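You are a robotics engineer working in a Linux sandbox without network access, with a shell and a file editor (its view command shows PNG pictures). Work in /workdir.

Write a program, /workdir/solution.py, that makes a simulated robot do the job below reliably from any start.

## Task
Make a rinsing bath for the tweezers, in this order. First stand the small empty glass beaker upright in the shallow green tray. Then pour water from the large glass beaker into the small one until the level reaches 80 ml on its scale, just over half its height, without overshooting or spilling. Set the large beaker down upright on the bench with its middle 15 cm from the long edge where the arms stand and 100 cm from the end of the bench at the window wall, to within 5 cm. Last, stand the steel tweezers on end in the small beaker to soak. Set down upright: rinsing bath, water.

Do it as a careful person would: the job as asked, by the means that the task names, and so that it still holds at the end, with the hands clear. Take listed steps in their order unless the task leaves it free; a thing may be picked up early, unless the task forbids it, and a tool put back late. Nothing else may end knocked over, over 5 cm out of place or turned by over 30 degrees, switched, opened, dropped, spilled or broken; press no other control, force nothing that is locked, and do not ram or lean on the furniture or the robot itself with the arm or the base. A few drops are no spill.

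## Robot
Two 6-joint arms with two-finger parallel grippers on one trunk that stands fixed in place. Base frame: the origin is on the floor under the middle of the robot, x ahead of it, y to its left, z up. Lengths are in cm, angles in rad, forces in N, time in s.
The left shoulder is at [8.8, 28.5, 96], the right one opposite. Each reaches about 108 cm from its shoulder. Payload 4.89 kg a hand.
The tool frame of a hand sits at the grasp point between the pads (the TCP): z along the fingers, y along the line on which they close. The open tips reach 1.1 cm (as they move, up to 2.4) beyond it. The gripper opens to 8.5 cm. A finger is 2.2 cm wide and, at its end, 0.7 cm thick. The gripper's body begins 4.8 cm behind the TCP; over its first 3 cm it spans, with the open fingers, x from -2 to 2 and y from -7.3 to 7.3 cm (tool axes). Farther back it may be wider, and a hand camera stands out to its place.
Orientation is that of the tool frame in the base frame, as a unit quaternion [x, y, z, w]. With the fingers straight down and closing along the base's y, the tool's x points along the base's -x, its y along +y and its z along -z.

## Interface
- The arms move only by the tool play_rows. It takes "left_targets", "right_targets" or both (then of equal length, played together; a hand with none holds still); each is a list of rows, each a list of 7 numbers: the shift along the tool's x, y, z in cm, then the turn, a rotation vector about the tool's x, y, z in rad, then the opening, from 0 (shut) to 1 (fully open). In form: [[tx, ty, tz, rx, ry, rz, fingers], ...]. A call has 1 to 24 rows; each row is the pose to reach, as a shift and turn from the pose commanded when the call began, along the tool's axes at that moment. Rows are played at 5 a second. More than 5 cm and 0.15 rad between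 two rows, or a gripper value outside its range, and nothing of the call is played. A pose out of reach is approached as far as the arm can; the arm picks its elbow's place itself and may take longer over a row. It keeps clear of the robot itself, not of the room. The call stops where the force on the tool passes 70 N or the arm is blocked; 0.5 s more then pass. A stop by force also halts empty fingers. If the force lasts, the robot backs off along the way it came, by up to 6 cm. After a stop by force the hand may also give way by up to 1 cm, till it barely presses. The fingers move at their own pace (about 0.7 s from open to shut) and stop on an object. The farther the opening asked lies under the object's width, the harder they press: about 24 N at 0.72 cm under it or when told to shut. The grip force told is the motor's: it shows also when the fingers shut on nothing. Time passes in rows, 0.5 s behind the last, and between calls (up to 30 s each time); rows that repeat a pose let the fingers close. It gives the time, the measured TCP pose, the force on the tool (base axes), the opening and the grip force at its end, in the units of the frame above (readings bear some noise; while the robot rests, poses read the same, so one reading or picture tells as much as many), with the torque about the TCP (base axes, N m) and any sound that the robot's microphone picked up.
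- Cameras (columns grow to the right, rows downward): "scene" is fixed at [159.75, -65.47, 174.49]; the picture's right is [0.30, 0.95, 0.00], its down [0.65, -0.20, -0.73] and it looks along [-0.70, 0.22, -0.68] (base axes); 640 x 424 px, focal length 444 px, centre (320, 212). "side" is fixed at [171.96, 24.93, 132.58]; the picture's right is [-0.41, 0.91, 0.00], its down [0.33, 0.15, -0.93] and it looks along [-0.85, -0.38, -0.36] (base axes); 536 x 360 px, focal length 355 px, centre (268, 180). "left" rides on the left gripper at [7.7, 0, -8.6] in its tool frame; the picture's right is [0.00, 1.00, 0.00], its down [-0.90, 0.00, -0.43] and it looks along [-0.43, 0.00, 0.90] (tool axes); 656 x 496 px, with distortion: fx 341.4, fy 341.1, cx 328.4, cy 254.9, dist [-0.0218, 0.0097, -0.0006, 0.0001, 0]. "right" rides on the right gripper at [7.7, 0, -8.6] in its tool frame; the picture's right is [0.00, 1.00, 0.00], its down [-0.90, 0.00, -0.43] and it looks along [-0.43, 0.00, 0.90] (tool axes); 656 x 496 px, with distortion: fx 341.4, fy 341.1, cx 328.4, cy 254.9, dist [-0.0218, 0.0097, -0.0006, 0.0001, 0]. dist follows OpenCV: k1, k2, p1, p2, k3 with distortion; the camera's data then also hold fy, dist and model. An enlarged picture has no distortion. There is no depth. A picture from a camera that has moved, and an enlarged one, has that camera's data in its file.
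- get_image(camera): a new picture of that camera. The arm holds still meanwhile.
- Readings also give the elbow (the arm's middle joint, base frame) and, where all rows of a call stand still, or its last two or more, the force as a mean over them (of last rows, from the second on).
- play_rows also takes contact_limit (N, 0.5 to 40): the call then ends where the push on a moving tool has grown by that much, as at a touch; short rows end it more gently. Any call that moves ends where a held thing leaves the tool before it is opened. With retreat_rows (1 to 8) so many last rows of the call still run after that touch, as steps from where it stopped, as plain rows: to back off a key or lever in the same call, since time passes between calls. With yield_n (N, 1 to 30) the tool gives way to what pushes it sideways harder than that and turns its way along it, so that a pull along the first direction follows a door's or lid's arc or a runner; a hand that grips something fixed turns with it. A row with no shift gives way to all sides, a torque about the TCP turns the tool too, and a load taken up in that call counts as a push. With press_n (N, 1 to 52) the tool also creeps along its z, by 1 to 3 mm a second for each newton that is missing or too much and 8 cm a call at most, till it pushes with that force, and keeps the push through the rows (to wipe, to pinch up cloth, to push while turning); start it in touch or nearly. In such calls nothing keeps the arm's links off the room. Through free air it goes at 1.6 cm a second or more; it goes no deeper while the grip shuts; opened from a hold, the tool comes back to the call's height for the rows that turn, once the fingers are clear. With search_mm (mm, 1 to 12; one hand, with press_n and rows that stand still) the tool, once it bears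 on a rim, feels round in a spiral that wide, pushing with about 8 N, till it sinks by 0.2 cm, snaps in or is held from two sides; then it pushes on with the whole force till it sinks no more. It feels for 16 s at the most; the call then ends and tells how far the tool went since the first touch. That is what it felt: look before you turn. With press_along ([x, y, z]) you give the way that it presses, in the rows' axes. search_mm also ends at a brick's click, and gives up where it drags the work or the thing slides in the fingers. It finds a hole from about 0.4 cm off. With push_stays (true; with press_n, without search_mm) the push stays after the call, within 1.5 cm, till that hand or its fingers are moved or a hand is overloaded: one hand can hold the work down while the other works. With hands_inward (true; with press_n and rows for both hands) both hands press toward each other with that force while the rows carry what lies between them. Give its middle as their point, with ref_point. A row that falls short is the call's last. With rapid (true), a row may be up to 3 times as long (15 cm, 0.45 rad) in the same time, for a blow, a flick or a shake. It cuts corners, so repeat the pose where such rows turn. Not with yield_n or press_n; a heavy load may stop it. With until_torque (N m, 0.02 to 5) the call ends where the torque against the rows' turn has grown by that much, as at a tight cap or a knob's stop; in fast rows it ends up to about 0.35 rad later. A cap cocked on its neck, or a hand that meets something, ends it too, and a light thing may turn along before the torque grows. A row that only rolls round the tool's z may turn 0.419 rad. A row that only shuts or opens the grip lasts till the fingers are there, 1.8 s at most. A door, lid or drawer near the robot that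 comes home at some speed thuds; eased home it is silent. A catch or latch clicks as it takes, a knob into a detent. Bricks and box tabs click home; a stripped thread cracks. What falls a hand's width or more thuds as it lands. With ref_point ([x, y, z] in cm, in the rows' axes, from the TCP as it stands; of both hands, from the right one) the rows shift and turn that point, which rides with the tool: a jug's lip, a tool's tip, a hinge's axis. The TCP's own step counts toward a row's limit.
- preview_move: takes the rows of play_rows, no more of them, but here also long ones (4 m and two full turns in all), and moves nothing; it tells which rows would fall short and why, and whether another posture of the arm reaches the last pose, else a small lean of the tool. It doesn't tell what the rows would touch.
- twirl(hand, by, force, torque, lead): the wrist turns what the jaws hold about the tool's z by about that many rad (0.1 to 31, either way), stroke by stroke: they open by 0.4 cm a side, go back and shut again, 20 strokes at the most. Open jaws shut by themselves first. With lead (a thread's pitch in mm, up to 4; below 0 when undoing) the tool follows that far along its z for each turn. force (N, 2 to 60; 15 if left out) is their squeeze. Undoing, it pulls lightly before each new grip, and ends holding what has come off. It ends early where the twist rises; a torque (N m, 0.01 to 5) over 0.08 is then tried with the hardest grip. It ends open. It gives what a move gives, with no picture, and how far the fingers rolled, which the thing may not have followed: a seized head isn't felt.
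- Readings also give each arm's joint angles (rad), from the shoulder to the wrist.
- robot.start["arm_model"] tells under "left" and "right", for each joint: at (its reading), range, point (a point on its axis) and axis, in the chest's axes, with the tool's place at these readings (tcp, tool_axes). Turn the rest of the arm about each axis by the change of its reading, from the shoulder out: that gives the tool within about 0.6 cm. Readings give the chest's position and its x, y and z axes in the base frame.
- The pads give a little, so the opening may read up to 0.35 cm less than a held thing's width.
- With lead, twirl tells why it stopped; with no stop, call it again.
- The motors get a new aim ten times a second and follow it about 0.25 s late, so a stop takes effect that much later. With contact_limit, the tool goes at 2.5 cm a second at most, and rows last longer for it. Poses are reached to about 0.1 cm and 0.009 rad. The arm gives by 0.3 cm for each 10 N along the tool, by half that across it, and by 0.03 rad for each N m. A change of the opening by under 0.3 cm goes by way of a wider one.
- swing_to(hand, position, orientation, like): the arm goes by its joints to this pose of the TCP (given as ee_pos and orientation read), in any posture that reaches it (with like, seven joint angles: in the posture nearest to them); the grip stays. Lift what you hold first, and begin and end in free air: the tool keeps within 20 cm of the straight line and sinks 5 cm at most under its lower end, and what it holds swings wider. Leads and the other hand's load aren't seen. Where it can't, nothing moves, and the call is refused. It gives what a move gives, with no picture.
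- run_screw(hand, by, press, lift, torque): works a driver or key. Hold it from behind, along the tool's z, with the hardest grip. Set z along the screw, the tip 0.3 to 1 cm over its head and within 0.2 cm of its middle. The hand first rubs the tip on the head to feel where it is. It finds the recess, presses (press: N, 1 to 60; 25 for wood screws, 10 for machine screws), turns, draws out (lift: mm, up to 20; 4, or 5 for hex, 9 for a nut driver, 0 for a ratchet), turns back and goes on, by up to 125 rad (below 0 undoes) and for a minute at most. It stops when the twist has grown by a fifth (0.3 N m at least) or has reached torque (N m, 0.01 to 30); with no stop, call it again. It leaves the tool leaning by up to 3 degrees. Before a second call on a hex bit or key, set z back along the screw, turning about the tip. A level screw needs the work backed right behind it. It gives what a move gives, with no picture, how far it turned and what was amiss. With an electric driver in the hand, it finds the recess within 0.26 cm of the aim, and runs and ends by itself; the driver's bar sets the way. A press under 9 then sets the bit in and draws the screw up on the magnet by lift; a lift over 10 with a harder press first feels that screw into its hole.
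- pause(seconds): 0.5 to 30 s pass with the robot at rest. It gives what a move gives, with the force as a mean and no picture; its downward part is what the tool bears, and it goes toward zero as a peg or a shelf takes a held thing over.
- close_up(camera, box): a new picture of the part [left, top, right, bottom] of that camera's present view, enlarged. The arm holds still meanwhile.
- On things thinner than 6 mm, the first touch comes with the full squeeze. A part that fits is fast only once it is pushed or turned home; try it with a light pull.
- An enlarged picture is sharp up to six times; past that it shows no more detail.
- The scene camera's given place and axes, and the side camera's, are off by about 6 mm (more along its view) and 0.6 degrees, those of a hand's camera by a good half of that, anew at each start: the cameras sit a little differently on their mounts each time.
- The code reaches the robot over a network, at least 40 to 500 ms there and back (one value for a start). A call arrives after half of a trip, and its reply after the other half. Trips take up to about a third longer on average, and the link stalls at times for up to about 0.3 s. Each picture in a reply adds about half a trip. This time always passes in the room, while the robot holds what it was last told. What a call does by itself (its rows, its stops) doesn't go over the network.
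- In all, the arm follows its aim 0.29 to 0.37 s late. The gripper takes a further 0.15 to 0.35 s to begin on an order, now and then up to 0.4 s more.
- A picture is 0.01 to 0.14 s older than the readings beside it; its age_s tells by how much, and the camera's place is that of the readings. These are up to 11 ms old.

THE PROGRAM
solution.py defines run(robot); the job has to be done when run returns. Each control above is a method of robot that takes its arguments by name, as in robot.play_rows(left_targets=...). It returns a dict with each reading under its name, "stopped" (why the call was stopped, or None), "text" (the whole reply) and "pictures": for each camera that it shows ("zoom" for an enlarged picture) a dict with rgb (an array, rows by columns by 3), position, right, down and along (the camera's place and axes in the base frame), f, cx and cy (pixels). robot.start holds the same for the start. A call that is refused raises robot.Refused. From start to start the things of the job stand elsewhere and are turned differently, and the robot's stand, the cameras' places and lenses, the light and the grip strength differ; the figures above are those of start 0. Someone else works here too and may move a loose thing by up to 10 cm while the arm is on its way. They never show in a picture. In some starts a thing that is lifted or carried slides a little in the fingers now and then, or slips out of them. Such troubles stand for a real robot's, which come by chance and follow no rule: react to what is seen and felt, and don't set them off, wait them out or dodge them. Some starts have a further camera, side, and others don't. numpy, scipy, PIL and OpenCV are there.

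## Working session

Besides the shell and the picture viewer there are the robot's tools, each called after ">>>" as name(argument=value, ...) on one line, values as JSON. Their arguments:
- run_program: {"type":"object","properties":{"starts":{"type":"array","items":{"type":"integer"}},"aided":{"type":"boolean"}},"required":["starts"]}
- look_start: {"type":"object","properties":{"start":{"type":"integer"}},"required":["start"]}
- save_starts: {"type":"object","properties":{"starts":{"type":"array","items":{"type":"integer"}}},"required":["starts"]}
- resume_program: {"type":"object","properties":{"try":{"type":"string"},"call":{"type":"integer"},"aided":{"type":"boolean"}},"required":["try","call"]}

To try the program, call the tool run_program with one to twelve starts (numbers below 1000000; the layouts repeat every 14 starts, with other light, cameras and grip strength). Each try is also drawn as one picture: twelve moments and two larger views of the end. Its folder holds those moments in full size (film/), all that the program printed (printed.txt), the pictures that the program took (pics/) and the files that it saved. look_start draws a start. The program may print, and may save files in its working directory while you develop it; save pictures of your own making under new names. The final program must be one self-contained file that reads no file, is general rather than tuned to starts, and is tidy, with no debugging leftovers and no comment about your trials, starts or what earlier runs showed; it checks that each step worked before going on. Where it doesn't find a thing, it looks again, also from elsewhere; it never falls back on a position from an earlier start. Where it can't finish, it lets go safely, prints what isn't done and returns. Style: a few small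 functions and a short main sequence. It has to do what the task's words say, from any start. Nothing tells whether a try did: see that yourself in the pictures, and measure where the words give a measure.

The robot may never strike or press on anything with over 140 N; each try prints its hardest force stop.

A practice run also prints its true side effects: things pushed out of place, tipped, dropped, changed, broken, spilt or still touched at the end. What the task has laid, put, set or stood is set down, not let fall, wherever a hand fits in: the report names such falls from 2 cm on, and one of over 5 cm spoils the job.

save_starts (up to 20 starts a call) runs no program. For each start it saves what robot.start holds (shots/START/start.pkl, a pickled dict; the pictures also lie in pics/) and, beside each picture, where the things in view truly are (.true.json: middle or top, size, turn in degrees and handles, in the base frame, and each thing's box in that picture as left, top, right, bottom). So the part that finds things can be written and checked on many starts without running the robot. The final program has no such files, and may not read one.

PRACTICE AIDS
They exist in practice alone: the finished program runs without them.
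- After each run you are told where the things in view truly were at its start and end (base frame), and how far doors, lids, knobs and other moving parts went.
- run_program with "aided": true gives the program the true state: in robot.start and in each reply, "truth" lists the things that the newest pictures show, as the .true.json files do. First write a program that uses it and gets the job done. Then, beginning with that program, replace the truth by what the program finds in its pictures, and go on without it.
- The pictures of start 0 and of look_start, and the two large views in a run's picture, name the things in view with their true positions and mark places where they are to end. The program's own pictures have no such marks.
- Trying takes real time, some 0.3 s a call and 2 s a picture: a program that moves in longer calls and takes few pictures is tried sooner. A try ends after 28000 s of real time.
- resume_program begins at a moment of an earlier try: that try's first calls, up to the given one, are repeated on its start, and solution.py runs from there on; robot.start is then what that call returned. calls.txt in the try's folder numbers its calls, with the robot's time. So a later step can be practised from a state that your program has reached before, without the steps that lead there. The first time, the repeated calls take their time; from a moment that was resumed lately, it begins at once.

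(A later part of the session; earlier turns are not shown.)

```bash
cd /workdir; sed -n 1,520p dev/main.py
```

```text
"""Makes a rinsing bath for the tweezers.

The left hand stands the small beaker in the tray, pours from the large one and sets that down.
The right hand watches the level and then stands the tweezers in the bath. All things are found
with the hand cameras; glass is found by laying its known outline over the edges in a picture.

Lengths are in cm. A pose is (x, y, z, yaw, tilt): at a positive tilt the fingers lean from
straight down toward the heading given by the yaw, with the camera beneath them.
"""
from collections import namedtuple
from contextlib import suppress
from types import SimpleNamespace

import cv2
import numpy as np
from scipy import ndimage, optimize
from scipy.spatial.distance import cdist
from scipy.spatial.transform import Rotation

rad = np.radians

# A beaker is gripped `depth` under its rim, with the hand at the tilt `lean`.
Beaker = namedtuple('Beaker', 'name radius height spout depth lean')
# A thing in the hand: its origin (a beaker's rim, the tweezers' tips) in the tool frame,
# and the hand's tilt at which it stands upright.
Hold = namedtuple('Hold', 'origin lean')

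SMALL = Beaker('small beaker', 2.72, 6.95, 0.34, 2.6, 0.0)
LARGE = Beaker('large beaker', 3.42, 9.5, 0.42, 3.2, rad(20))
BENCH = 75.0
TRAY_FLOOR = BENCH + 0.4
TRAY_HALF, TRAY_HEIGHT = np.array([5.42, 4.42]), 2.6
BATH_RIM = TRAY_FLOOR + SMALL.height
BATH_BOTTOM = BATH_RIM - 6.5
ML_PER_CM, ML_PER_DEGREE = 21.7, 4.9
LEVEL = 80.0
GOAL = (15.0, 100.0)
TWEEZERS, PINCH = 11.8, 10.3
CAMERA, PAD_CORNER, WRIST = np.array([(7.7, 0, -8.6), (-1.1, 0, 2.4), (0, 0, -24.2)])
FREE_AIR, TRAVEL = 90.5, 93.5
ATTEMPTS = 9


class Setback(Exception):
    """A step did not go as it should."""


def expect(condition, trouble):
    if not condition:
        raise Setback(trouble)


# ---------------------------------------------------------------- geometry

def heading(angle):
    return np.stack([np.cos(angle), np.sin(angle)], -1)


def at_height(xy, z):
    return np.stack(np.broadcast_arrays(xy[..., 0], xy[..., 1], z), -1)


def circle(centre, radius, z, count=48):
    around = heading(np.linspace(0, 2 * np.pi, count, endpoint=False))
    return at_height(np.asarray(centre)[..., None, :] + radius * around, z)


def cylinder(centre, radius, bottom, top):
    return circle(centre, radius, np.linspace(bottom, top, 10)[:, None], 24).reshape(-1, 3)


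def grid(centre, half, step):
    ticks = [c + np.arange(-h, h + 1e-6, s) for c, h, s in np.broadcast(centre, half, step)]
    return np.stack(np.meshgrid(*ticks, indexing='ij'), -1)


def peak(places, scores):
    best = np.unravel_index(np.argmax(scores), scores.shape)
    return places[best], float(scores[best])


def search(score, place, *stages):
    """The best place and its score, on ever finer grids given as (half width, step)."""
    for half, step in stages:
        places = grid(place, half, step)
        place, value = peak(places, score(places))
    return place, value


def tool_axes(yaw, tilt):
    return Rotation.from_euler('ZY', [yaw, np.pi - tilt]).as_matrix()


def pose_for(point, yaw, tilt, offset):
    """The pose that brings a point of the tool frame, `offset`, to `point`."""
    return np.r_[point - tool_axes(yaw, tilt) @ offset, yaw, tilt]


def view_pose(target, yaw, slant, distance):
    ray = np.r_[np.sin(slant) * heading(yaw), -np.cos(slant)]
    return pose_for(target - distance * ray, yaw, slant - rad(25.5), CAMERA)


def carry_pose(hold, point, yaw, tip=0.0, part=(0, 0, 0)):
    """The pose that brings a part of the held thing to `point`, tipped toward the heading."""
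    return pose_for(point, yaw, hold.lean - tip, hold.origin + tool_axes(0, hold.lean).T @ part)


def above(pose, z=TRAVEL):
    return np.r_[pose[:2], z, pose[3:]]


def in_free_air(pose):
    return above(pose) if pose[2] < FREE_AIR else pose


def eased(count, stay=0):
    """Steps from 0 to 1 that start and stop softly, and then stay."""
    return (1 - np.cos(np.pi * np.minimum(np.arange(1, count + stay + 1) / count, 1))) / 2


def hand_balls(pose, gap):
    """The hand with its camera and wrist as a set of balls (x, y, z, radius)."""
    side = np.array([(0, gap / 2 + 0.3, 0.8, 0.9), (0, gap / 2 + 0.5, -1.3, 1.0),
                     (0, gap / 2 + 1.6, -3.6, 1.7), (0, gap / 4 + 2.7, -7.5, 2.5)])
    middle = [(0, 0, -8, 3.7), (0, 0, -13, 4.3), (0, 0, -18, 4.3), (8.2, 0, -9.6, 3), (*WRIST, 6)]
    balls = np.vstack([side, side * [1, -1, 1, 1], middle])
    return np.c_[pose[:3] + balls[:, :3] @ tool_axes(*pose[3:]).T, balls[:, 3]]


def clearance(balls, others):
    """The room between balls and other balls, or points."""
    return np.min(cdist(balls[:, :3], others[:, :3]) - balls[:, 3:] - others[:, 3:].sum(1))


# ---------------------------------------------------------------- pictures

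class View:
    """A hand camera's picture, with the camera's place corrected for its mount."""

    def __init__(self, picture, mount, gap=None):
        axes = np.column_stack([picture['right'], picture['down'], picture['along']])
        self.eye = picture['position'] + axes @ mount[:3]
        self.axes = axes @ Rotation.from_rotvec(mount[3:]).as_matrix()
        self.picture, self.rgb = picture, picture['rgb']
        self.gap, self.off_middle = gap, float(mount[0] / 12.5 + mount[4])
        self.focal = float(picture['f']), float(picture.get('fy', picture['f']))
        self.centre = float(picture['cx']), float(picture['cy'])
        self.distortion = np.asarray(picture.get('dist', np.zeros(5)), float)
        self.edges = {}

    def pixels(self, points):
        """Columns and rows of the points, and whether they are seen past the empty fingers."""
        local = (points - self.eye).astype('f4') @ self.axes.astype('f4')
        x, y = (local[..., i] / np.maximum(local[..., 2], 0.1) for i in (0, 1))
        r2 = np.minimum(x * x + y * y, 2)
        scale = 1 + r2 * (float(self.distortion[0]) + r2 * float(self.distortion[1]))
        u, v = self.centre[0] + self.focal[0] * x * scale, self.centre[1] + self.focal[1] * y * scale
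        seen = (u > 1) & (u < self.rgb.shape[1] - 2) & (v > 1) & (v < self.rgb.shape[0] - 2)
        if self.gap is not None:
            side = abs(x + self.off_middle)
            over, between = y < np.clip(0.8 * side - 0.25, 0.1, 0.38), side < 0.037 * self.gap - 0.025
            seen &= (over | between) & (y < 0.6)
        return u, v, seen

    def rays(self, pixels):
        lens = np.diag([*self.focal, 1.0])
        lens[:2, 2] = self.centre
        xy = cv2.undistortPoints(pixels[:, None], lens, self.distortion)[:, 0]
        rays = np.c_[xy, np.ones(len(xy))] @ self.axes.T
        return rays / np.linalg.norm(rays, axis=1, keepdims=True)

    def colours(self, points):
        u, v, seen = self.pixels(points)
        planes = [ndimage.map_coordinates(self.rgb[..., i], [v, u], 'f4', 1, 'nearest') for i in range(3)]
        return np.stack(planes, -1), seen

    def brightness(self, points):
        """How many times brighter than the bare bench the points look."""
        rgb, seen = self.colours(points)
        return rgb.max(-1) / np.median(self.rgb[::8, ::8].max(-1)), seen

    def match(self, curves, blur=1.0):
        """For each point of the curves, how well an edge runs along there, from -1 to 1."""
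        if blur not in self.edges:
            image = cv2.GaussianBlur(np.sqrt(self.rgb.astype('f4') + 8), (0, 0), 0.8)
            slope = cv2.Sobel(image, -1, 1, 0) + 1j * cv2.Sobel(image, -1, 0, 1)
            turn, power = (ndimage.gaussian_filter(a.sum(2), blur) for a in (slope ** 2, abs(slope) ** 2))
            self.edges[blur] = turn / (power + 4 * np.median(power) + 1e-6)
        u, v, seen = self.pixels(curves)
        along = np.gradient(u + 1j * v, axis=-1) ** 2
        edges = ndimage.map_coordinates(self.edges[blur], [v, u], order=1)
        return -(edges * along.conj()).real / (abs(along) + 1e-9) * seen


def calibrate(pictures):
    """The camera's shift and turn on its mount that make the rays to the same features meet."""
    sift = cv2.SIFT_create(2500, contrastThreshold=0.015, enable_precise_upscale=True)
    features = [sift.detectAndCompute(cv2.cvtColor(p['rgb'], cv2.COLOR_RGB2GRAY), None) for p in pictures]
    pairs = []
    for i, j in zip(*np.triu_indices(len(pictures), 1)):
        matches = cv2.BFMatcher().knnMatch(features[i][1], features[j][1], k=2)
        spots = np.reshape([(features[i][0][m.queryIdx].pt, features[j][0][m.trainIdx].pt)
                            for m, n in matches if m.distance < 0.75 * n.distance], (-1, 2, 2))
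        spots = spots[np.linalg.norm(spots[:, 0] - spots[:, 1], axis=1) > 4]
        if len(spots):
            pairs.append((i, j, spots))

    def misses(mount):
        views = [View(p, mount) for p in pictures]
        errors = [mount[:3] / 0.6, mount[3:] / 0.012]
        for i, j, spots in pairs:
            a, b, base = views[i].rays(spots[:, 0]), views[j].rays(spots[:, 1]), views[j].eye - views[i].eye
            size = np.hypot(*(np.linalg.norm(np.cross(base, ray), axis=1) for ray in (a, b)))
            errors.append(views[i].focal[0] * np.cross(a, b) @ base / (size + 1e-9))
        return np.concatenate(errors)

    mount = np.zeros(6)
    for scale in (3, 0.4):
        mount = optimize.least_squares(misses, mount, loss='cauchy', f_scale=scale,
                                       x_scale=[1] * 3 + [0.02] * 3).x
    return mount


# ---------------------------------------------------------------- the arms

class Arm:
    def __init__(self, robot, name):
        self.robot, self.name = robot, name
        self.side = 1 if name == 'left' else -1
        self.home = np.array([52, 53.5 * self.side - 8.5, 110, 0, 0])
        self.opening, self.mount = 1.0, np.zeros(6)
        self.other = self.hold = self.source = None
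        self.read(robot.start)
        self.first_picture = robot.start['pictures'][name]
        self.first_place = self.position, self.axes

    def read(self, reply):
        self.position = np.array(reply[self.name + '_ee_pos'], float)
        self.axes = Rotation.from_quat(reply[self.name + '_orientation']).as_matrix()
        self.gap = reply[self.name + '_finger_gap']
        yaw, tilt = np.arctan2(-self.axes[0, 1], self.axes[1, 1]), np.arctan2(*-self.axes[2, [0, 2]])
        self.pose = self.unwound(np.r_[self.position, yaw, tilt])
        return reply

    def bearing(self, pose):
        """The heading of the forearm with the hand at this pose."""
        x, y = pose[:2] + tool_axes(*pose[3:])[:2] @ WRIST - (6, 42 * self.side)
        return np.arctan2(y, x) + self.side * np.arcsin(13.3 / max(np.hypot(x, y), 14))

    def unwound(self, pose):
        """The same pose with its yaw within half a turn of the middle of the wrist's range."""
        middle = self.bearing(pose)
        return np.r_[pose[:3], middle + (pose[3] - middle + np.pi) % (2 * np.pi) - np.pi, pose[4]]

    def balls(self, pose):
        """The hand and the two joints behind its wrist, with the hand at this pose."""
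        hand = hand_balls(pose, self.gap)
        outward = np.r_[heading(self.bearing(pose) + self.side * np.pi / 2), 0, 0]
        link = np.r_[self.side * np.cross(outward[:3], tool_axes(*pose[3:])[:, 2]), 0]
        joint = hand[-1] + 10 * link / np.linalg.norm(link)
        return np.vstack([hand, joint, joint + 12.7 * outward])

    def keeps_clear(self, poses):
        """Whether the hand stays off the other one at all these poses."""
        other = self.other.balls(self.other.pose)
        now, *later = (clearance(self.balls(pose), other) for pose in (self.pose, *poses))
        return min(later) > min(now - 0.5, 2.0)

    def targets(self, poses):
        rows, turn = [], np.zeros(3)
        for pose in poses:
            short = Rotation.from_matrix(self.axes.T @ tool_axes(*pose[3:])).as_rotvec()
            long = short * (1 - 2 * np.pi / max(np.linalg.norm(short), 0.1))
            turn = min(short, long, key=lambda way: np.linalg.norm(way - turn))
            rows.append([*self.axes.T @ (pose[:3] - self.position), *turn, self.opening])
        return {self.name + '_targets': np.array(rows).tolist()}

    def reaches(self, poses):
        """Whether the hand can go through these poses, with a little to spare round the last."""
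        stops = [self.pose] + [self.unwound(pose) for pose in poses]
        coarse, fine = (np.vstack([np.linspace(a, b, count + 1)[1:] for a, b in zip(stops, stops[1:])])
                        for count in (22 // len(poses), 15))
        spare = np.r_[1.5 * heading(self.bearing(stops[-1])), 0, 0, 0] + (0, 0, 0, rad(3), 0)
        if not self.keeps_clear(fine):
            note('   blocked by the other hand')  #D
            return False
        try:
            reply = self.robot.preview_move(**self.targets([*coarse, stops[-1] + spare, stops[-1] - spare]))
        except self.robot.Refused:
            note('   preview refused')  #D
            return False
        return 'every row is in reach' in reply['text']

    def routes(self, pose):
        """Stops in the free air on the way to the pose: straight, or bowed away from the robot."""
        start, end = in_free_air(self.pose), in_free_air(self.unwound(pose))
        return [[start, end], [start, (start + end) / 2 + (14, 0, 4, 0, 0), end]]

    def play(self, poses, **options):
        """Plays the poses; tells whether a touch, where one was felt for, ended them early."""
        expect(self.keeps_clear(poses), f'the {self.other.name} hand is in the way')
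        note('   near', self.name, _near) if (_near := min(clearance(self.balls(p), self.other.balls(self.other.pose)) for p in poses)) < 5 else 0  #D
        for first in range(0, len(poses), 24):
            reply = self.read(self.robot.play_rows(**self.targets(poses[first:first + 24]), **options))
            if self.hold and self.gap < 8.5 * self.opening + 0.12:
                self.hold = None
                raise Setback(f'the load has slipped out of the {self.name} hand')
            if reply['stopped']:
                expect('contact_limit' in options, f"the {self.name} arm stopped: {reply['stopped']}")
                return True
            miss = (self.pose - self.unwound(poses[first:first + 24][-1])) * (1, 1, 1, 0, 20)
            expect(np.linalg.norm(miss) < 1.5, f'the {self.name} hand fell short of its aim')
        return False

    def go(self, pose, pace=1.0):
        """Moves straight to the pose, easing in and out."""
        way = self.unwound(pose) - self.pose
        count = int(3 + max(np.linalg.norm(way[:3]) / 5, np.linalg.norm(way[3:]) / 0.16) / pace)
        self.play(self.pose + eased(count, 2)[:, None] * way, rapid=True)

    def travel(self, pose, pace=1.0):
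        """Goes to the pose by way of the free air over the things on the bench."""
        routes = self.routes(pose)
        for stop in *next((route for route in routes if self.reaches(route)), routes[0]), self.unwound(pose):
            if np.linalg.norm((stop - self.pose) * (1, 1, 1, 20, 20)) > 0.4:
                self.go(stop, pace if min(stop[2], self.pose[2]) > FREE_AIR - 0.3 else 0.45)

    def feel_to(self, pose, step=0.5, force=4.0):
        """Moves slowly toward the pose; tells whether it touched something on the way."""
        way = self.unwound(pose) - self.pose
        count = int(np.linalg.norm(way[:3]) / step) + 2
        return self.play(self.pose + np.linspace(0, 1, count)[1:, None] * way, contact_limit=force)

    def grip(self, gap):
        self.opening = min(gap / 8.5, 1.0)
        self.play([self.pose] * 2)

    def lower(self, pose):
        """Lowers the held thing till it stands, at about that pose."""
        self.travel(above(pose), 0.5)
        return self.feel_to(above(pose, pose[2] + 1.2)) or self.feel_to(above(pose, pose[2] - 1.5), 0.2)

    def release(self):
        self.hold = None
        self.grip(self.gap + 1.8)

    def park(self):
        self.travel(self.home)
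        if self.opening < 1:
            self.grip(8.5)

    def back_off(self):
        """Puts what the hand holds back where it came from, and gets out of the way."""
        if self.hold:
            place = carry_pose(self.hold, *self.source)
            with suppress(Setback):
                self.lower(place)
            arrived = np.linalg.norm(self.position - place[:3]) < 4
            expect(arrived or not self.hold, 'the load cannot be put back')
        if self.pose[2] < FREE_AIR:
            self.release()
        self.park()

    def look(self, points=None, past_fingers=True):
        """A new view; given points, an enlarged one that takes them in."""
        gap = self.gap if past_fingers else None
        if points is None:
            return View(self.robot.get_image(camera=self.name)['pictures'][self.name], self.mount, gap)
        position, axes = self.first_place
        whole = View(self.first_picture, self.mount)
        u, v, _ = whole.pixels((points - self.position) @ self.axes @ axes.T + position)
        size = np.array(whole.rgb.shape[1::-1])
        half = np.minimum(size, size * max(np.ptp(u) / size[0], np.ptp(v) / size[1], 0.25)) / 2
        middle = np.clip([(u.min() + u.max()) / 2, (v.min() + v.max()) / 2], half, size - half)
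        box = [int(c) for c in (*(middle - half), *(middle + half))]
        return View(self.robot.close_up(camera=self.name, box=box)['pictures']['zoom'], self.mount, gap)

    def choose(self, options, clutter=None, gap=8.5):
        """The index of the first option (a list of poses) in reach among those with most room."""
        hands = [np.vstack([hand_balls(pose, gap) for pose in poses]) for poses in options]
        room = [1.5 if clutter is None else min(1.5, clearance(balls, clutter)) for balls in hands]
        note('room', np.round(room, 1))  #D
        for i in np.argsort(-np.round(room, 1), kind='stable'):
            if room[i] > -1 and any(self.reaches(route + options[i]) for route in self.routes(options[i][0])):
                note('chose', i)  #D
                return i
        raise Setback(f'the {self.name} hand finds no free way to its work')

    def go_to_view(self, target, yaws, slant, distance):
        """Points the camera at the target from the first of these sides that is in reach."""
        poses = [view_pose(target, yaw, slant, distance) for yaw in yaws]
        self.travel(poses[self.choose([[pose] for pose in poses])])


# ---------------------------------------------------------------- finding things

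class Bench:
    """The bench's front corner at the window wall, and the directions of its edges."""

    def __init__(self, views):
        self.corner, self.inward, self.along = max(
            (self.front_edge(views, angle) for angle in rad(np.arange(-6, 6.1, 0.5))), key=lambda e: e[0])[1:]
        ticks = np.arange(-110, 0, 0.25)[::-1]
        strip = at_height(self.place(np.arange(1, 6, 0.5), ticks[:, None]), BENCH)
        light = np.min([np.where(seen, rgb.mean(-1), np.inf).min(1)
                        for rgb, seen in (view.colours(strip) for view in views)], 0)
        seen = np.isfinite(light)
        expect(seen.sum() > 120, "the bench's edge is not in sight")
        dark = light < 1.8 * np.median(light[seen][:100])
        last = np.argmax(np.cumsum(seen * (2 * dark - 1)))
        expect(seen[last:last + 12].all(), "the bench's end is not in sight")
        self.corner = self.place(0, ticks[last] - 0.5)

    @staticmethod
    def front_edge(views, angle):
        """The strongest step from the light floor to the dark top at this angle."""
        inward, along, ticks = heading(angle), heading(angle - np.pi / 2), np.arange(22, 80, 0.25)
        points = at_height(ticks[:, None, None] * inward + np.arange(-70, 70.0)[:, None] * along, BENCH)
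        light = np.hstack([np.where(seen, np.log(rgb.mean(-1) + 5), np.nan)
                           for rgb, seen in (view.colours(points) for view in views)])
        steps = np.nansum(np.clip(light[:-4] - light[4:], -0.4, 0.4), 1)
        offset, strength = peak(ticks[2:-2], ndimage.uniform_filter1d(steps, 3))
        return strength, offset * inward, inward, along

    def place(self, from_edge, from_end):
        outer = np.multiply.outer
        return self.corner + outer(from_edge, self.inward) + outer(from_end, self.along)


def beaker_match(view, kind, xy, floor, blur):
    rim, foot = circle(xy, kind.radius, floor + kind.height), circle(xy, kind.radius - 0.08, floor)
    return 0.75 * view.match(rim, blur).mean(-1) + 0.25 * view.match(foot, blur).mean(-1)


def find_beaker(scan, kind, apart_from=None):
    """The place where the views best show a beaker's rim and foot round see-through glass."""
    def score(xy):
        total = count = 0
        for view in scan.views:
            light, seen = view.brightness(circle(xy, kind.radius, BENCH + kind.height, 16))
            total += beaker_match(view, kind, xy, BENCH, 1.0) - 0.4 * (seen * (light > 2.2)).mean(-1)
            count += seen.mean(-1)
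        free = 1 if apart_from is None else np.linalg.norm(xy - apart_from, axis=-1) > 6
        return free * total / np.maximum(count, 1.3)

    xy, value = search(score, scan.centre, (scan.half, 0.3), (0.3, 0.1))
    _g = grid(scan.centre, scan.half, 0.3)  #D
    note('find', kind.name, xy, value, 'next', score(_g)[np.linalg.norm(_g - xy, axis=-1) > 6].max())  #D
    expect(value > 0.28, f'the {kind.name} is not in sight')
    return xy


def measure_beaker(view, kind, xy, floor):
    """The exact place of a beaker that a close view should show at about xy."""
    found, value = search(lambda p: beaker_match(view, kind, p, floor, 3.0), xy, (1.0, 0.05))
    note('measure', kind.name, found, found - xy, value)  #D
    expect(value > 0.45, f'the {kind.name} is not where it was seen')
    return found


def find_spout(view, kind, xy):
    angles, span = rad(np.arange(0, 360, 2.0)), rad(np.linspace(-20, 20, 21))
    bulge = kind.spout * np.exp(-abs(span / rad(13)) ** 1.5)
    out, back = (view.match(at_height(xy + (kind.radius + r[:, None]) * heading(angles[:, None] + span),
                                      BENCH + kind.height), 2.0).mean(-1)
                 for r in (bulge, 1.12 * kind.spout - bulge))
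    angle, value = peak(angles, out - back)
    note('spout', np.degrees(angle), value, (out - back)[np.cos(angles - angle) < 0.87].max())  #D
    return angle, value


def find_tray(views, centre, half):
    """The middle of the tray: of all green things, the one that best shows its rim."""
    xy = grid(centre, half, 0.5)
    shown = [view.colours(at_height(xy, BENCH + 1)) for view in views]
    green = sum(seen * np.clip((rgb[..., 1] - rgb[..., ::2].max(-1)) / (rgb[..., 1] + 15), 0, 0.45)
                for rgb, seen in shown) / np.maximum(sum(seen for _, seen in shown), 1)
    green = ndimage.gaussian_filter(green, 6, mode='constant')
    spots = xy[(green > 0.08) & (green == ndimage.maximum_filter(green, 21))]
    expect(len(spots), 'nothing green is in sight')
    side = 1 + 1j * np.linspace(-0.8, 0.8, 10)
    sides = np.array([side * 1j ** k for k in range(4)])
    sides = sides.real * TRAY_HALF[0] + 1j * sides.imag * TRAY_HALF[1]

    def score(places):
        x, y, angle = (places[..., i, None, None] for i in range(3))
        rim = x + 1j * y + sides * np.exp(1j * angle)
        rim = at_height(np.stack([rim.real, rim.imag], -1), BENCH + TRAY_HEIGHT)
        count = sum(view.pixels(rim)[2].mean((-1, -2)) for view in views)
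        return sum(view.match(rim).mean((-1, -2)) for view in views) / np.maximum(count, 1)

    stages = ([3, 3, 1.6], [0.25, 0.25, 0.08]), ([0.3, 0.3, 0.08], [0.06, 0.06, 0.016])
    place, value = max((search(score, [*spot, 0], *stages) for spot in spots), key=lambda fit: fit[1])
    note('tray', place, value, np.linalg.norm(spots - place[:2], axis=1).min())  #D
    expect(value > 0.72, 'the tray is not in sight')
    return place[:2]


def tweezers_width(z, edgewise):
    """Half their width at z from the tips: seen on a leg's face, or edgewise with both legs."""
    return np.interp(z, [0, 3, 6, 10], [0.47, 0.41, 0.3, 0.05] if edgewise else [0.04, 0.26, 0.38, 0.38])


def tweezers_filters(angle, edgewise, step):
    """For each third of the lying tweezers, a filter for bright steel with bare bench round it."""
    xy = grid([0, 0], 7.6, step)
    along, across = xy @ heading(angle), abs(xy @ heading(angle + np.pi / 2))
    off, past = across - tweezers_width(along + TWEEZERS / 2, edgewise), abs(along) - TWEEZERS / 2
    off = off if edgewise else np.maximum(off + 0.12, 0)
    steel = np.exp(-(off / 0.16) ** 2) * (past < 0)
    around = (past < 1.3) & (off < 1.1) & ((off > (0.4 if edgewise else 0.22)) | (past > 0.2))
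    beyond = around & (off < 0.3) & (past > 0.2)
    parts = [(steel * third, around * third) for third in (along < -2, abs(along) < 2, along > 2)]
    return [on / on.sum() - 0.8 * by / by.sum() - 0.2 * beyond / beyond.sum() for on, by in parts]


def find_ridges(views, xy, step):
    """A map of the bench that shows narrow bright things, from 0 to 1."""
    ridges = count = 0
```

```bash
cd /workdir; sed -n 520,1100p dev/main.py
```

```text
    ridges = count = 0
    for view in views:
        rgb, seen = view.colours(at_height(xy, BENCH + 0.6))
        light = rgb.min(-1)
        ground = ndimage.grey_opening(light, int(1.3 / step))
        contrast = np.maximum(0.72 * (ndimage.maximum_filter(light, int(0.8 / step)) - ground), ground + 10)
        ridges += seen * np.clip((light - ground) / contrast, 0, 1)
        count += seen
    return ndimage.grey_dilation((ridges / np.maximum(count, 1)).astype('f4'), round(0.15 / step))


def find_tweezers(views, centre, half, step, angles, ways=(True, False)):
    """The middle of the lying tweezers, the heading from tips to joint, and whether they lie edgewise."""
    xy = grid(centre, half, step)
    ridges = find_ridges(views, xy, step)

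    def fit(angle, edgewise):
        thirds = np.dstack([cv2.filter2D(ridges, -1, kernel.astype('f4'), borderType=cv2.BORDER_CONSTANT)
                            for kernel in tweezers_filters(angle, edgewise, step)])
        best, mean = peak(np.dstack([xy, thirds]), thirds.mean(-1))
        return (mean + best[2:].min()) / 2, best[:2], angle, edgewise

    fits = [fit(angle, edgewise) for angle in angles for edgewise in ways]
    value, middle, angle, edgewise = max(fits, key=lambda found: found[0])
    note('tweezers', middle, np.degrees(angle), value, edgewise)  #D
    expect(value > 0.44, 'the tweezers are not in sight')
    return middle, angle, edgewise


def find_clutter(scan, bench):
    """Points in the room over the bench that none of the views shows to be empty."""
    xy = grid(scan.centre, scan.half + 6, 1.0)
    points = at_height(xy[..., None, :], BENCH + np.arange(1.5, 10))
    light, seen = (np.array(a) for a in zip(*(view.brightness(points) for view in scan.views)))
    on_bench = (xy - bench.corner) @ bench.inward > 2
    filled = (~seen | (light > 1.6)).all(0) & seen.any(0) & on_bench[..., None]
    return points[ndimage.binary_opening(np.cumprod(filled, -1), np.ones((2, 2, 1)))]


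def apart(points, xy, distance):
    return points[np.linalg.norm(points[:, :2] - xy, axis=1) > distance]


def beaker_outline(kind):
    """Rim, foot and sides of a held beaker as its own hand's camera sees them."""
    t = np.linspace(-1, 1, 24)
    rim = [at_height(kind.radius * heading(t * np.pi / 2 + turn), 0) for turn in (0, np.pi)]
    foot = at_height(kind.radius * heading(np.pi + 1.1 * t), -kind.height)
    sides = [at_height(1.02 * kind.radius * heading(angle), -kind.height * (0.65 + 0.3 * t))
             for angle in rad([-110, 110])]
    return np.array([*rim, foot, *sides])


def tweezers_outline(start, end, edgewise):
    """The two long edges of the upright tweezers, between these distances from their tips."""
    z = np.linspace(start, end, 40)
    half = tweezers_width(z, edgewise) + 0.06 * edgewise
    return np.array([np.c_[side * half, 0 * z, z] for side in (-1, 1)])


def moved(points, shifts):
    """The points tipped about the y axis and shifted, once for each (x, y, z, tip)."""
    x, y, z, tip = (shifts[(..., i) + (None,) * (points.ndim - 1)] for i in range(4))
    ahead, up = points[..., 0], points[..., 2]
    return np.stack([x + np.cos(tip) * ahead + np.sin(tip) * up, y + points[..., 1],
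                     z - np.sin(tip) * ahead + np.cos(tip) * up], -1)


def fit_hold(arm, hold, view, outline, play):
    """How a thing sits in the fingers, where it may have turned and slid by up to `play`."""
    upright = tool_axes(0, hold.lean)
    origin = upright @ hold.origin

    def score(shifts):
        curves = arm.position + moved(origin + outline, shifts) @ (upright @ arm.axes.T)
        return view.match(curves, 2.0).mean((-1, -2))

    unmoved = search(score, np.zeros(4), ([0.3, 0.3, 0.3, 0.02], [0.1, 0.1, 0.1, 0.02]))[1]
    shift, value = search(lambda shifts: score(shifts) - abs(shifts) @ (0, 0, 0.02, 0.4),
                          [0, 0, -play / 3, 0], ([1.2, 0.15, play * 2 / 3, 0.3], [0.15, 0.15, 0.15, 0.02]),
                          ([0.15, 0.15, 0.15, 0.02], [0.05, 0.05, 0.05, 0.005]))
    note('hold', arm.name, shift[:3], np.degrees(shift[3]), value, 'unmoved', unmoved, 'SLID' * (value > unmoved + 0.06), 'gap', arm.gap)  #D
    if value < unmoved + 0.06:
        return hold, unmoved
    return Hold(moved(origin, shift) @ upright, hold.lean + shift[3]), value


def find_surface(view, xy, radius, heights, blur):
    """The height of a water surface, by its near and far edge, and how well they show."""
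    rings = circle(xy, radius, heights[:, None], 72)
    facing = (rings[0, :, :2] - xy) @ (view.eye[:2] - xy) / radius / np.linalg.norm(view.eye[:2] - xy)
    return peak(heights, view.match(rings, blur)[:, abs(facing) > 0.35].mean(1))


def water_kept(tip):
    """The ml that stay in the large beaker when it is tipped that far."""
    x = np.linspace(-3.4, 3.4, 201)
    depth = np.maximum(9.3 - np.multiply.outer(np.tan(tip), 3.4 - x), 0)
    return (2 * np.sqrt(np.maximum(3.4 ** 2 - x * x, 0)) * depth).sum(-1) * (x[1] - x[0])


def tip_to_keep(water):
    tips = rad(np.arange(85, 20, -0.5))
    return np.interp(water, water_kept(tips), tips)


# ---------------------------------------------------------------- parts of the steps

def scan_bench(arm, bench, attempt):
    """Looks over the arm's part of the bench from two sides; at later attempts from other places."""
    shift, turn = [(0, 0), (0, 0), (0, 35), (-14, -20), (0, 20), (14, -35)][attempt % 6]
    centre = bench.place(16, 92 - 26 * arm.side + shift)
    scan = SimpleNamespace(views=[], centre=centre, half=np.array([21.0, 30.0]))
    for yaw in arm.side * rad([15, -65]) + rad(turn):
        arm.go_to_view(at_height(centre, BENCH), yaw + rad([0, 25, -25, 50, -50]), rad(15), 42)
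        scan.views.append(arm.look())
    return scan


def look_down_at(arm, kind, xy, floor):
    """A close view into a beaker, and the beaker's exact place."""
    rim = floor + kind.height
    arm.go_to_view(at_height(xy, rim), [arm.pose[3], *rad([-30, 60, -110, 110])], rad(8), 21)
    view = arm.look(cylinder(xy, kind.radius + 2, floor, rim))
    return view, measure_beaker(view, kind, xy, floor)


def find_bath(arm, xy):
    """Finds the tray anew, near where it was, and the small beaker in its middle."""
    arm.go_to_view(at_height(xy, BENCH), rad([-30, 0, -60]), rad(15), 42)
    return look_down_at(arm, SMALL, find_tray([arm.look()], xy, 16), TRAY_FLOOR)[1]


def clutter_with_bath(scan, job):
    """The clutter in a scan, with the tray and its beaker, whose glass a scan would miss."""
    return np.vstack([apart(find_clutter(scan, job.bench), job.bath, 8),
                      cylinder(job.bath, SMALL.radius, BENCH, BATH_RIM),
                      cylinder(job.bath, 6.5, BENCH, BENCH + TRAY_HEIGHT)])


def large_beaker_points(xy):
    return cylinder(xy, LARGE.radius, BENCH, BENCH + LARGE.height)


def plan_grasp(arm, kind, xy, clutter):
    """Looks at a beaker; gives its place, and a hold and a pose that grip it across its spout."""
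    view, xy = look_down_at(arm, kind, xy, BENCH)
    spout, distinct = find_spout(view, kind, xy)
    expect(kind is SMALL or distinct > 0.35, "the large beaker's spout is not clear to see")
    hold = Hold(tool_axes(0, kind.lean).T @ (0, 0, kind.depth), kind.lean)
    turns = [0, 6, -6, 12, -12] if kind is LARGE else [0, 180, 25, -25, 155, -155, 50, -50, 130, -130]
    grasps = [carry_pose(hold, at_height(xy, BENCH + kind.height), yaw) for yaw in spout + rad(turns)]
    return xy, hold, grasps[arm.choose([[pose] for pose in grasps], apart(clutter, xy, kind.radius + 2))]


def take_beaker(arm, kind, xy, clutter):
    """Grips a beaker and lifts it; gives the view from just before the grip."""
    xy, hold, grasp = plan_grasp(arm, kind, xy, clutter)
    rim = BENCH + kind.height
    arm.opening = 1.0
    arm.travel(above(grasp))
    expect(not arm.feel_to(above(grasp, rim + 2.8)), f'the hand met something over the {kind.name}')
    view = arm.look(cylinder(xy, kind.radius + 1, BENCH, rim))
    grasp[:2] = (xy + measure_beaker(view, kind, xy, BENCH)) / 2
    expect(not arm.feel_to(grasp), f'the hand met something beside the {kind.name}')
    arm.go(grasp)
    view = arm.look(past_fingers=False)
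    seen, value = fit_hold(arm, hold, view, beaker_outline(kind), 0.9)
    expect(value > 0.55 and np.linalg.norm(seen.origin - hold.origin) < 0.8,
           f'the {kind.name} is not between the fingers')
    arm.grip(2 * kind.radius - 1.0)
    expect(abs(arm.gap - 2.05 * kind.radius) < 0.5, f'the fingers missed the {kind.name}')
    arm.hold, arm.source = hold, (at_height(grasp, rim), grasp[3])
    arm.go(above(grasp), 0.3)
    check_grip(arm, kind)
    return view


def follow_slide(arm, kind):
    hold, value = fit_hold(arm, arm.hold, arm.look(past_fingers=False), beaker_outline(kind), 4.5)
    expect(value > 0.5, f'the {kind.name} is not seen in the hand')
    arm.hold = hold


def check_grip(arm, kind):
    """Follows a slide of the beaker in the fingers, and makes sure that the grip is still good."""
    follow_slide(arm, kind)
    ahead, _, depth = tool_axes(0, arm.hold.lean) @ arm.hold.origin
    expect(depth > kind.depth - 1.3 and abs(ahead) < 0.9 and abs(arm.hold.lean - kind.lean) < rad(10),
           f'the {kind.name} has slid in the fingers')


def carry_over(arm, kind, xy, floor, clutter):
    """Carries the beaker over a place, turned so that the hand has room to set it down there."""
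    yaws = arm.pose[3] + rad([0, -30, 30, -60, 60, -90, 90, -120, -150])
    poses = [carry_pose(arm.hold, at_height(xy, floor + kind.height), yaw) for yaw in yaws]
    arm.travel(above(poses[arm.choose([[pose] for pose in poses], clutter)]), 0.5)


def stand_beaker(arm, kind, xy, floor):
    """Lowers the beaker, and lets go once it is felt and seen to stand on that floor."""
    rim, yaw = at_height(xy, floor + kind.height), arm.pose[3]
    follow_slide(arm, kind)
    touched = arm.lower(carry_pose(arm.hold, rim, yaw))
    follow_slide(arm, kind)
    short = arm.pose[2] - carry_pose(arm.hold, rim, yaw)[2]
    note('set down', touched, short)  #D
    expect(touched and short < 0.75, f'the {kind.name} does not stand squarely')
    arm.release()


def pour_pose(hold, bath, yaw, tip):
    """As the beaker tips, its lip comes down near the bath's middle; its wall stays off the rim."""
    steep = max(tip, rad(48))
    z = BATH_RIM + (0.4 + 2.5 * np.cos(steep)) / np.sin(steep) + np.interp(tip, [0, rad(48)], [11, 0])
    return carry_pose(hold, at_height(bath - 0.35 * heading(yaw), z), yaw, tip, (3.9, 0, 0))


def tip_beaker(arm, bath, yaw, tip, rows, stay=0):
    start = arm.hold.lean - arm.pose[4]
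    arm.play([pour_pose(arm.hold, bath, yaw, t) for t in start + eased(rows, stay) * (tip - start)])


def measure_water(view, xy):
    """The ml in the large beaker."""
    surface, value = find_surface(view, xy, 3.33, BENCH + np.arange(1.5, 8, 0.02), 2.0)
    note('water', surface - BENCH, value)  #D
    expect(value > 0.45, "the large beaker's water is not clear to see")
    return np.pi * 3.4 ** 2 * (surface - BENCH - 0.2)


def look_at_bath(arm, bath):
    """A close view of the bath from the side, and where its rim shows in it."""
    view = arm.look(cylinder(bath, SMALL.radius + 2, TRAY_FLOOR - 0.5, BATH_RIM + 2))
    xy, value = search(lambda p: view.match(circle(p, SMALL.radius, BATH_RIM, 60), 3.0).mean(-1),
                       bath, (0.9, 0.05))
    note('bath', xy - bath, value)  #D
    expect(value > 0.3, 'the small beaker is not where it was stood')
    return view, xy


def read_level(arm, bath, low, high):
    """The level in ml, once the water is so calm that two readings in a row agree."""
    levels, last = np.arange(low, high, 0.5), np.inf
    for _ in range(6):
        view, xy = look_at_bath(arm, bath)
        z, value = find_surface(view, xy, 2.58, BATH_BOTTOM + levels / ML_PER_CM, 3.0)
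        level = (z - BATH_BOTTOM) * ML_PER_CM
        note('level', level, value)  #D
        if abs(level - last) < 1.6 and value > 0.35:
            return (level + last) / 2
        last = level
        arm.robot.pause(seconds=1.0)
    raise Setback('the level is not clear to see')


def fill_bath(left, right, bath, yaw, water, level):
    """Pours briskly, so that nothing runs down the glass, and reads the level after each portion."""
    tip_beaker(left, bath, yaw, tip_to_keep(water) - rad(7), 22)
    aim = LEVEL - 13 if level < LEVEL - 25 else LEVEL - 4
    tip, lean = tip_to_keep(water - (aim - level)) + rad(2.3), LARGE.lean
    for _ in range(6):
        check_grip(left, LARGE)
        look_at_bath(right, bath)
        # Where the beaker has slid toward upright, the next reading tells how much to make up for.
        tip, lean = tip - max(lean - left.hold.lean, 0), left.hold.lean
        tip_beaker(left, bath, yaw, tip, *((18, 10) if aim - level > 30 else (8, 16)))
        tip_beaker(left, bath, yaw, tip - rad(10), 5, 10)
        level = read_level(right, bath, max(level - 3, 15), aim + 25)
        note('portion', np.degrees(tip), aim, level, water)  #D
        if level > LEVEL - 2.5:
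            return level
        aim = LEVEL + 1 if level > LEVEL - 26 else LEVEL - 10
        tip += rad((aim - level - 2) / ML_PER_DEGREE)
    raise Setback('the level does not rise')


def pinch_place(middle, angle, yaw):
    """Where and how the lying tweezers are held, in the terms of carry_pose."""
    point = at_height(middle + (PINCH - TWEEZERS / 2) * heading(angle), BENCH + 0.4)
    return point, yaw, np.pi / 2, (0, 0, PINCH)


def plan_pinch(arm, middle, angle, clutter):
    """A hold near the tweezers' joint, as of a pencil, with a corner of the pads, and its yaw."""
    grips = [(Hold(PAD_CORNER + tool_axes(0, lean).T @ (-0.2, 0, -PINCH), lean), angle + turn)
             for turn in rad([0, 9, -9, 16, -16]) for lean in rad([60, 68, 75, 82])]
    poses = [[carry_pose(hold, *pinch_place(middle, angle, yaw))] for hold, yaw in grips]
    return grips[arm.choose(poses, apart(clutter, middle + 3 * heading(angle), 3.5), 2.1)]


def take_tweezers(arm, scan, clutter):
    """Picks the tweezers up; gives their outline as it shows from beside the hand."""
    angles = rad(np.arange(0, 360, 4.0))
    middle, angle, edgewise = find_tweezers(scan.views, scan.centre, scan.half + 4, 0.15, angles)
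    hold, yaw = plan_pinch(arm, middle, angle, clutter)
    arm.opening = 0.25
    arm.travel(above(carry_pose(hold, *pinch_place(middle, angle, yaw)), FREE_AIR + 0.5))
    for height in (3.5, 1.0):
        view, angles = arm.look(circle(middle, 8, BENCH)), angle + rad(np.r_[-6:7, 174:187])
        middle, angle, _ = find_tweezers([view], middle, 9, 0.05, angles, [edgewise])
        expect(np.cos(angle - yaw) > 0, 'the tweezers lie the other way round')
        pose = carry_pose(hold, *pinch_place(middle, angle, yaw))
        expect(not arm.feel_to(above(pose, pose[2] + height)), 'the hand met something over the tweezers')
    arm.feel_to(above(pose, pose[2] - 0.8), 0.12, 3.0)
    note('touch', arm.pose[2] - pose[2], 'turn', np.degrees(yaw - angle))  #D
    expect(arm.pose[2] < pose[2] + 0.35, 'a finger came down on something')
    arm.go(above(pose, arm.pose[2] + 0.08))
    arm.grip(0.0)
    note('pinch', arm.gap)  #D
    expect(arm.gap > 0.15, 'the fingers missed the tweezers')
    arm.hold, arm.source = hold, pinch_place(middle, angle, yaw)
    arm.go(above(pose), 0.4)
    return tweezers_outline(0.3, TWEEZERS - 3, not edgewise)


def dip_pose(hold, bath, yaw, part):
    """The tips go from over the bath's middle (0) to its bottom (1) as the tweezers lean over."""
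    way = [0, 0, -1.5, -1.5], [BATH_RIM + 2.5, BATH_RIM, BATH_BOTTOM, BATH_BOTTOM - 1.5], [14, 14, 24, 24]
    ahead, z, tip = (np.interp(part, [0, 0.3, 1, 1.2], values) for values in way)
    return carry_pose(hold, at_height(bath + ahead * heading(yaw), z), yaw, rad(tip))


def dip_tweezers(left, right, bath, yaw, outline):
    """With the left hand watching, lowers the tweezers till they touch the bottom, and lets go."""
    start, region = dip_pose(right.hold, bath, yaw, 0), cylinder(bath, 5, TRAY_FLOOR, BATH_RIM + 13)
    right.go(start, 0.5)
    hold, value = fit_hold(right, right.hold, left.look(region), outline, 1.35)
    expect(value > 0.2, 'the tweezers are not seen in the hand')
    right.hold = hold
    right.go(dip_pose(hold, bath, yaw, 0))
    way_down = [dip_pose(hold, bath, yaw, part) for part in np.r_[0:0.8:0.05, 0.8:1.2:0.017]]
    right.play(way_down, contact_limit=2.0)
    note('dip', right.pose[2] - dip_pose(hold, bath, yaw, 1)[2])  #D
    if right.pose[2] > dip_pose(hold, bath, yaw, 1)[2] + 1.8:
        right.go(start, 0.3)
        raise Setback("the tweezers did not reach the bath's bottom")
    right.release()
    right.go(start, 0.3)
    expect(tweezers_in_bath(left.look(region), bath, yaw), 'the tweezers are not seen in the bath')


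def tweezers_in_bath(view, bath, yaw):
    """Whether the view shows the tweezers leaning on the bath's rim, about toward the heading."""
    leans = grid([-2, 0, 0, rad(34)], [0.6, 0.9, 0, rad(10)], [0.1, 0.3, 1, 0.02])
    outlines = np.array([moved(tweezers_outline(7.5, TWEEZERS, way), leans) for way in (True, False)])
    turns = Rotation.from_rotvec(np.outer(yaw + rad(np.arange(-45, 46, 9)), (0, 0, 1))).as_matrix()
    foot = at_height(bath, BATH_BOTTOM)
    values = [view.match(foot + outlines @ turn.T, 2.0).mean((-1, -2)).max() for turn in turns]
    note('in bath', np.round(values, 2))  #D
    return max(values) > 0.4


# ---------------------------------------------------------------- the steps

def survey(left, right, job, attempt):
    """Finds the bench, and from the same pictures how the hand cameras sit on their mounts."""
    views = {left: [], right: []}
    for arm in views:
        arm.go_to_view(np.array([47, 38 * arm.side, BENCH]), rad([0, 20, -20]), rad(5 + 3 * attempt), 55)
        views[arm].append(arm.look())
    edge = Bench.front_edge(views[left] + views[right], 0)[1][0]
    left.go_to_view(np.array([edge + 14, 50, BENCH]), rad([0, -20, 20]), rad(20), 55)
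    views[left].append(left.look())
    bench = Bench(views[left] + views[right])
    views[right] += scan_bench(right, bench, attempt).views
    right.park()
    views[left] += scan_bench(left, bench, attempt).views
    for arm in views:
        arm.mount = calibrate([arm.first_picture] + [view.picture for view in views[arm]])
        note('mount', arm.mount)  #D
    job.bench = Bench([View(view.picture, arm.mount, arm.gap) for arm in views for view in views[arm]])
    note('bench', job.bench.corner, job.bench.inward)  #D


def stand_small_beaker(left, right, job, attempt):
    scan = scan_bench(left, job.bench, attempt)
    large = find_beaker(scan, LARGE)
    small, tray = find_beaker(scan, SMALL, large), find_tray(scan.views, scan.centre, scan.half)
    clutter = np.vstack([find_clutter(scan, job.bench), large_beaker_points(large)])
    take_beaker(left, SMALL, small, clutter)
    carry_over(left, SMALL, tray, TRAY_FLOOR, apart(clutter, tray, 8))
    tray = find_tray([left.look()], tray, 16)
    stand_beaker(left, SMALL, tray, TRAY_FLOOR)
    job.bath = find_bath(left, tray)


def pour_water(left, right, job, attempt):
    job.bath = bath = find_bath(left, job.bath) if attempt else job.bath
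    scan = scan_bench(left, job.bench, attempt)
    job.clutter = clutter_with_bath(scan, job)
    view = take_beaker(left, LARGE, find_beaker(scan, LARGE, bath), job.clutter)
    water = measure_water(view, left.source[0][:2])
    job.water = job.water or water
    aside = at_height(bath + (4, 20), TRAVEL + LARGE.depth)
    left.travel(carry_pose(left.hold, aside, rad(90)), 0.5)
    sides = np.roll(rad([15, 0, -15, 30, -30]), -(attempt // 2))
    right.go_to_view(at_height(bath, BATH_RIM - 2.5), sides, rad(63), 26)
    yaws, tips = rad([90, 75, 105, 60]), rad([0, 48, 80])
    yaw = yaws[left.choose([[pour_pose(left.hold, bath, yaw, tip) for tip in tips] for yaw in yaws])]
    level = read_level(right, bath, 15, 120) if job.water - water > 20 else max(job.water - water, 0)
    left.travel(pour_pose(left.hold, bath, yaw, 0), 0.5)
    try:
        look_at_bath(right, bath)
        check_grip(left, LARGE)
        if level < LEVEL - 2.5:
            level = fill_bath(left, right, bath, yaw, water, level)
    finally:
        if left.hold:
            tip_beaker(left, bath, yaw, 0, 20)
            left.travel(carry_pose(left.hold, aside, yaw), 0.5)
    read_level(right, bath, 50, 110)  #D
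    print(f'The level stands at {level:.0f} ml.')


def set_large_beaker_down(left, right, job, attempt):
    right.park()
    if not left.hold:
        scan = scan_bench(left, job.bench, attempt)
        take_beaker(left, LARGE, find_beaker(scan, LARGE, job.bath), job.clutter)
    goal = job.bench.place(*GOAL) + (attempt > 1) * 3 * heading(attempt * np.pi / 2)
    from_bath = np.linalg.norm(goal - job.bath)
    goal += (goal - job.bath) / from_bath * np.clip(11.5 - from_bath, 0, 4)
    carry_over(left, LARGE, goal, BENCH, job.clutter)
    stand_beaker(left, LARGE, goal, BENCH)
    left.go(above(left.pose), 0.4)
    view = left.look(cylinder(goal, 5, BENCH, BENCH + LARGE.height))
    job.large = measure_beaker(view, LARGE, goal, BENCH)


def soak_tweezers(left, right, job, attempt):
    if attempt:
        job.bath = find_bath(left, job.bath)
    left.park()
    bath, scan = job.bath, scan_bench(right, job.bench, attempt)
    clutter = np.vstack([clutter_with_bath(scan, job), large_beaker_points(job.large)])
    outline = take_tweezers(right, scan, clutter)
    yaws = np.roll(rad([45, 30, 60, 15, 0, -15, 75, 90, -30, 110, 130]), -attempt)
    yaw = yaws[right.choose([[dip_pose(right.hold, bath, yaw, part) for part in (0, 1)] for yaw in yaws],
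                            apart(clutter, bath, 3), 2.0)]
    start = dip_pose(right.hold, bath, yaw, 0)
    right.go(above(right.pose, start[2] + 3), 0.5)
    right.go(above(start, start[2] + 3), 0.6)
    left.go_to_view(at_height(bath, BATH_RIM + 3), yaw + rad([-90, -110, -70, -130, 90, 110]), rad(63), 30)
    look_at_bath(left, bath)
    dip_tweezers(left, right, bath, yaw, outline)


STEPS = [('find the bench', survey),
         ('stand the small beaker in the tray', stand_small_beaker),
         ('pour water up to 80 ml', pour_water),
         ('set the large beaker down in its place', set_large_beaker_down),
         ('stand the tweezers in the bath', soak_tweezers)]


def withdraw(robot, arms):
    """Empties and parks both hands; one that finds the other in its way gets a second turn."""
    for arm in 2 * arms:
        try:
            arm.back_off()
        except (Setback, robot.Refused) as trouble:
            print(f'Backing off: {trouble}.')


def carry_out(robot, arms, job, words, step):
    """Tries a step, backing off after each setback; tells whether it got done."""
    for attempt in range(ATTEMPTS):
        try:
            step(*arms, job, attempt)
            return True
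        except (Setback, robot.Refused) as trouble:
            print(f'Trying to {words}: {trouble}.')
            note('SETBACK', trouble)  #D
        withdraw(robot, arms)
        if any(arm.hold for arm in arms):
            break
    return False


def run(robot):
    left, right = arms = Arm(robot, 'left'), Arm(robot, 'right')
    left.other, right.other = right, left
    job = SimpleNamespace(water=None)
    for number, (words, step) in enumerate(STEPS):
        if not carry_out(robot, arms, job, words, step):
            print('Not done:', '; '.join(words for words, _ in STEPS[number:]) + '.')
            return
    withdraw(robot, arms)
    print('The rinsing bath is made.')
```

```bash
cd /workdir; cat dev/m.py; cat dev/harness.py; cat dev/build.sh; cat dev/tw2.py; ls runs | tail -30
```

```text
import sys, pickle, glob, re
exec(open('/workdir/dev/main.py').read())
def note(*a):
    with np.printoptions(precision=2, suppress=True, linewidth=200):
        if VERBOSE: print(*[round(float(x), 2) if isinstance(x, (float, np.floating)) else x for x in a], end=' | ')
VERBOSE = True


import pickle as _pickle, traceback as _tb
_LOG = open('debug.txt', 'w', buffering=1)
_S = dict(n=0, t=0.0, last={}, pics=[], arms=[])
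def note(*a):
    with np.printoptions(precision=2, suppress=True, linewidth=200):
        print('%3d %6.1f' % (_S['n'], _S['t']), *[round(float(x), 2) if isinstance(x, (float, np.floating)) else x for x in a], file=_LOG)
class _Proxy:
    def __init__(s, robot):
        s._r = robot; s.start = robot.start; s.Refused = robot.Refused; s._truth(robot.start)
    def _truth(s, r):
        for t in r.get('truth', []) or []:
            k = t['name']
            if k in ('small rinsing beaker', 'water beaker', 'steel tweezers', 'good cell tray', 'bench back strip'):
                if k == 'good cell tray' and 'top' not in t: continue
                v = np.r_[t.get('centre', t.get('top')), t.get('yaw', 0)]
                if k not in _S['last'] or np.abs((v - _S['last'][k])*[1, 1, 1, 0.1]).max() > 0.15:
                    _S['last'][k] = v; note('   T', k[:5], v, *[(a.name[0], round(float(a.position[2]), 1)) for a in _S['arms'] if a.hold])
    def __getattr__(s, name):
        f = getattr(s._r, name)
        def call(**kw):
            r = f(**kw)
            _S['n'] += 1; _S['t'] = r.get('time', _S['t'])
            if r.get('stopped'): note('   stopped', r['stopped'][:90])
            if name == 'preview_move' and 'every row is in reach' not in r['text']: note('   preview', r['text'][:160].replace('\n', ' '))
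            for line in r.get('text', '').split('\n'):
                if name == 'play_rows' and any(w in line.lower() for w in ('sound', 'heard', 'short', 'thud', 'slid', 'slip')): note('   text', line[:200])
            s._truth(r)
            if r.get('pictures') and name in ('get_image', 'close_up'):
                pic = next(iter(r['pictures'].values()))
                _S['pics'].append(dict(n=_S['n'], t=_S['t'], camera=kw['camera'], zoom=name == 'close_up', pic=pic, truth=r.get('truth'),
                    arms={a.name: dict(position=a.position, axes=a.axes, pose=a.pose, gap=a.gap, hold=a.hold and tuple(a.hold), mount=a.mount) for a in _S['arms']}))
            return r
        return call
_init = Arm.__init__
def _init2(self, *a):
    _init(self, *a); _S['arms'].append(self)
Arm.__init__ = _init2
_run = run
def run(robot):
    try:
        _run(_Proxy(robot))
    except Exception:
        note(_tb.format_exc()); print(_tb.format_exc()[-600:])
    note('END')
    _pickle.dump(_S['pics'], open('pics.pkl', 'wb'))
#!/bin/bash
cd /workdir
if [ "$1" = final ]; then grep -v '#D$' dev/main.py > solution.py; else cat dev/main.py dev/harness.py > solution.py; fi
python3 -c "import ast;ast.parse(open('solution.py').read())" && wc -l solution.py
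exec(open('/workdir/dev/m.py').read())
import time
VERBOSE=False
S=pickle.load(open('/workdir/dev/twset.pkl','rb'))
last=[]
def note(*a): last[:]=a
out=[]
for s in S[int(sys.argv[1])::2]:
    views=[View(*v) for v in s['views']]; tr=np.array(s['truth']); flat=abs(tr[2]-75.4)>0.15
    t=time.time()
    try:
        if s['zoom']: find_tweezers(views,np.array(s['old'][0]),9,0.05,rad(tr[3])+rad(np.arange(-6,6.1)),[not flat])
        else: find_tweezers(views,s['corner']+(16,-118),np.array([25,34.]),0.15,rad(np.arange(0,360,4.)))
    except Setback: pass
    d=last[1]-tr[:2]; h=heading(rad(tr[3])); da=(last[2]-tr[3]+180)%360-180
    row=(s['zoom'],flat,d@h,d@[-h[1],h[0]],da,last[3])
    if np.linalg.norm(d)>0.6 or abs(da)>4 or last[4]==flat or last[3]<0.53 or flat: print(s['run'],s['n'],tr[2],*np.round(row,2),last[4],round(time.time()-t,1))
    else: out.append(row)
out=np.array(out,float)
for z in (0,1): o=out[out[:,0]==z]; print(z,len(o),o[:,2:].mean(0).round(2),o[:,2:].std(0).round(2),o[:,-1].min())
012_start37
012_start39
012_start40
012_start41
013_start39
014_start29
015_start100
015_start101
015_start102
015_start103
015_start104
015_start105
015_start106
015_start107
015_start108
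015_start109
015_start110
015_start111
016_start112
016_start113
016_start114
016_start115
016_start116
016_start117
016_start118
016_start119
016_start120
016_start121
016_start124
016_start125
```

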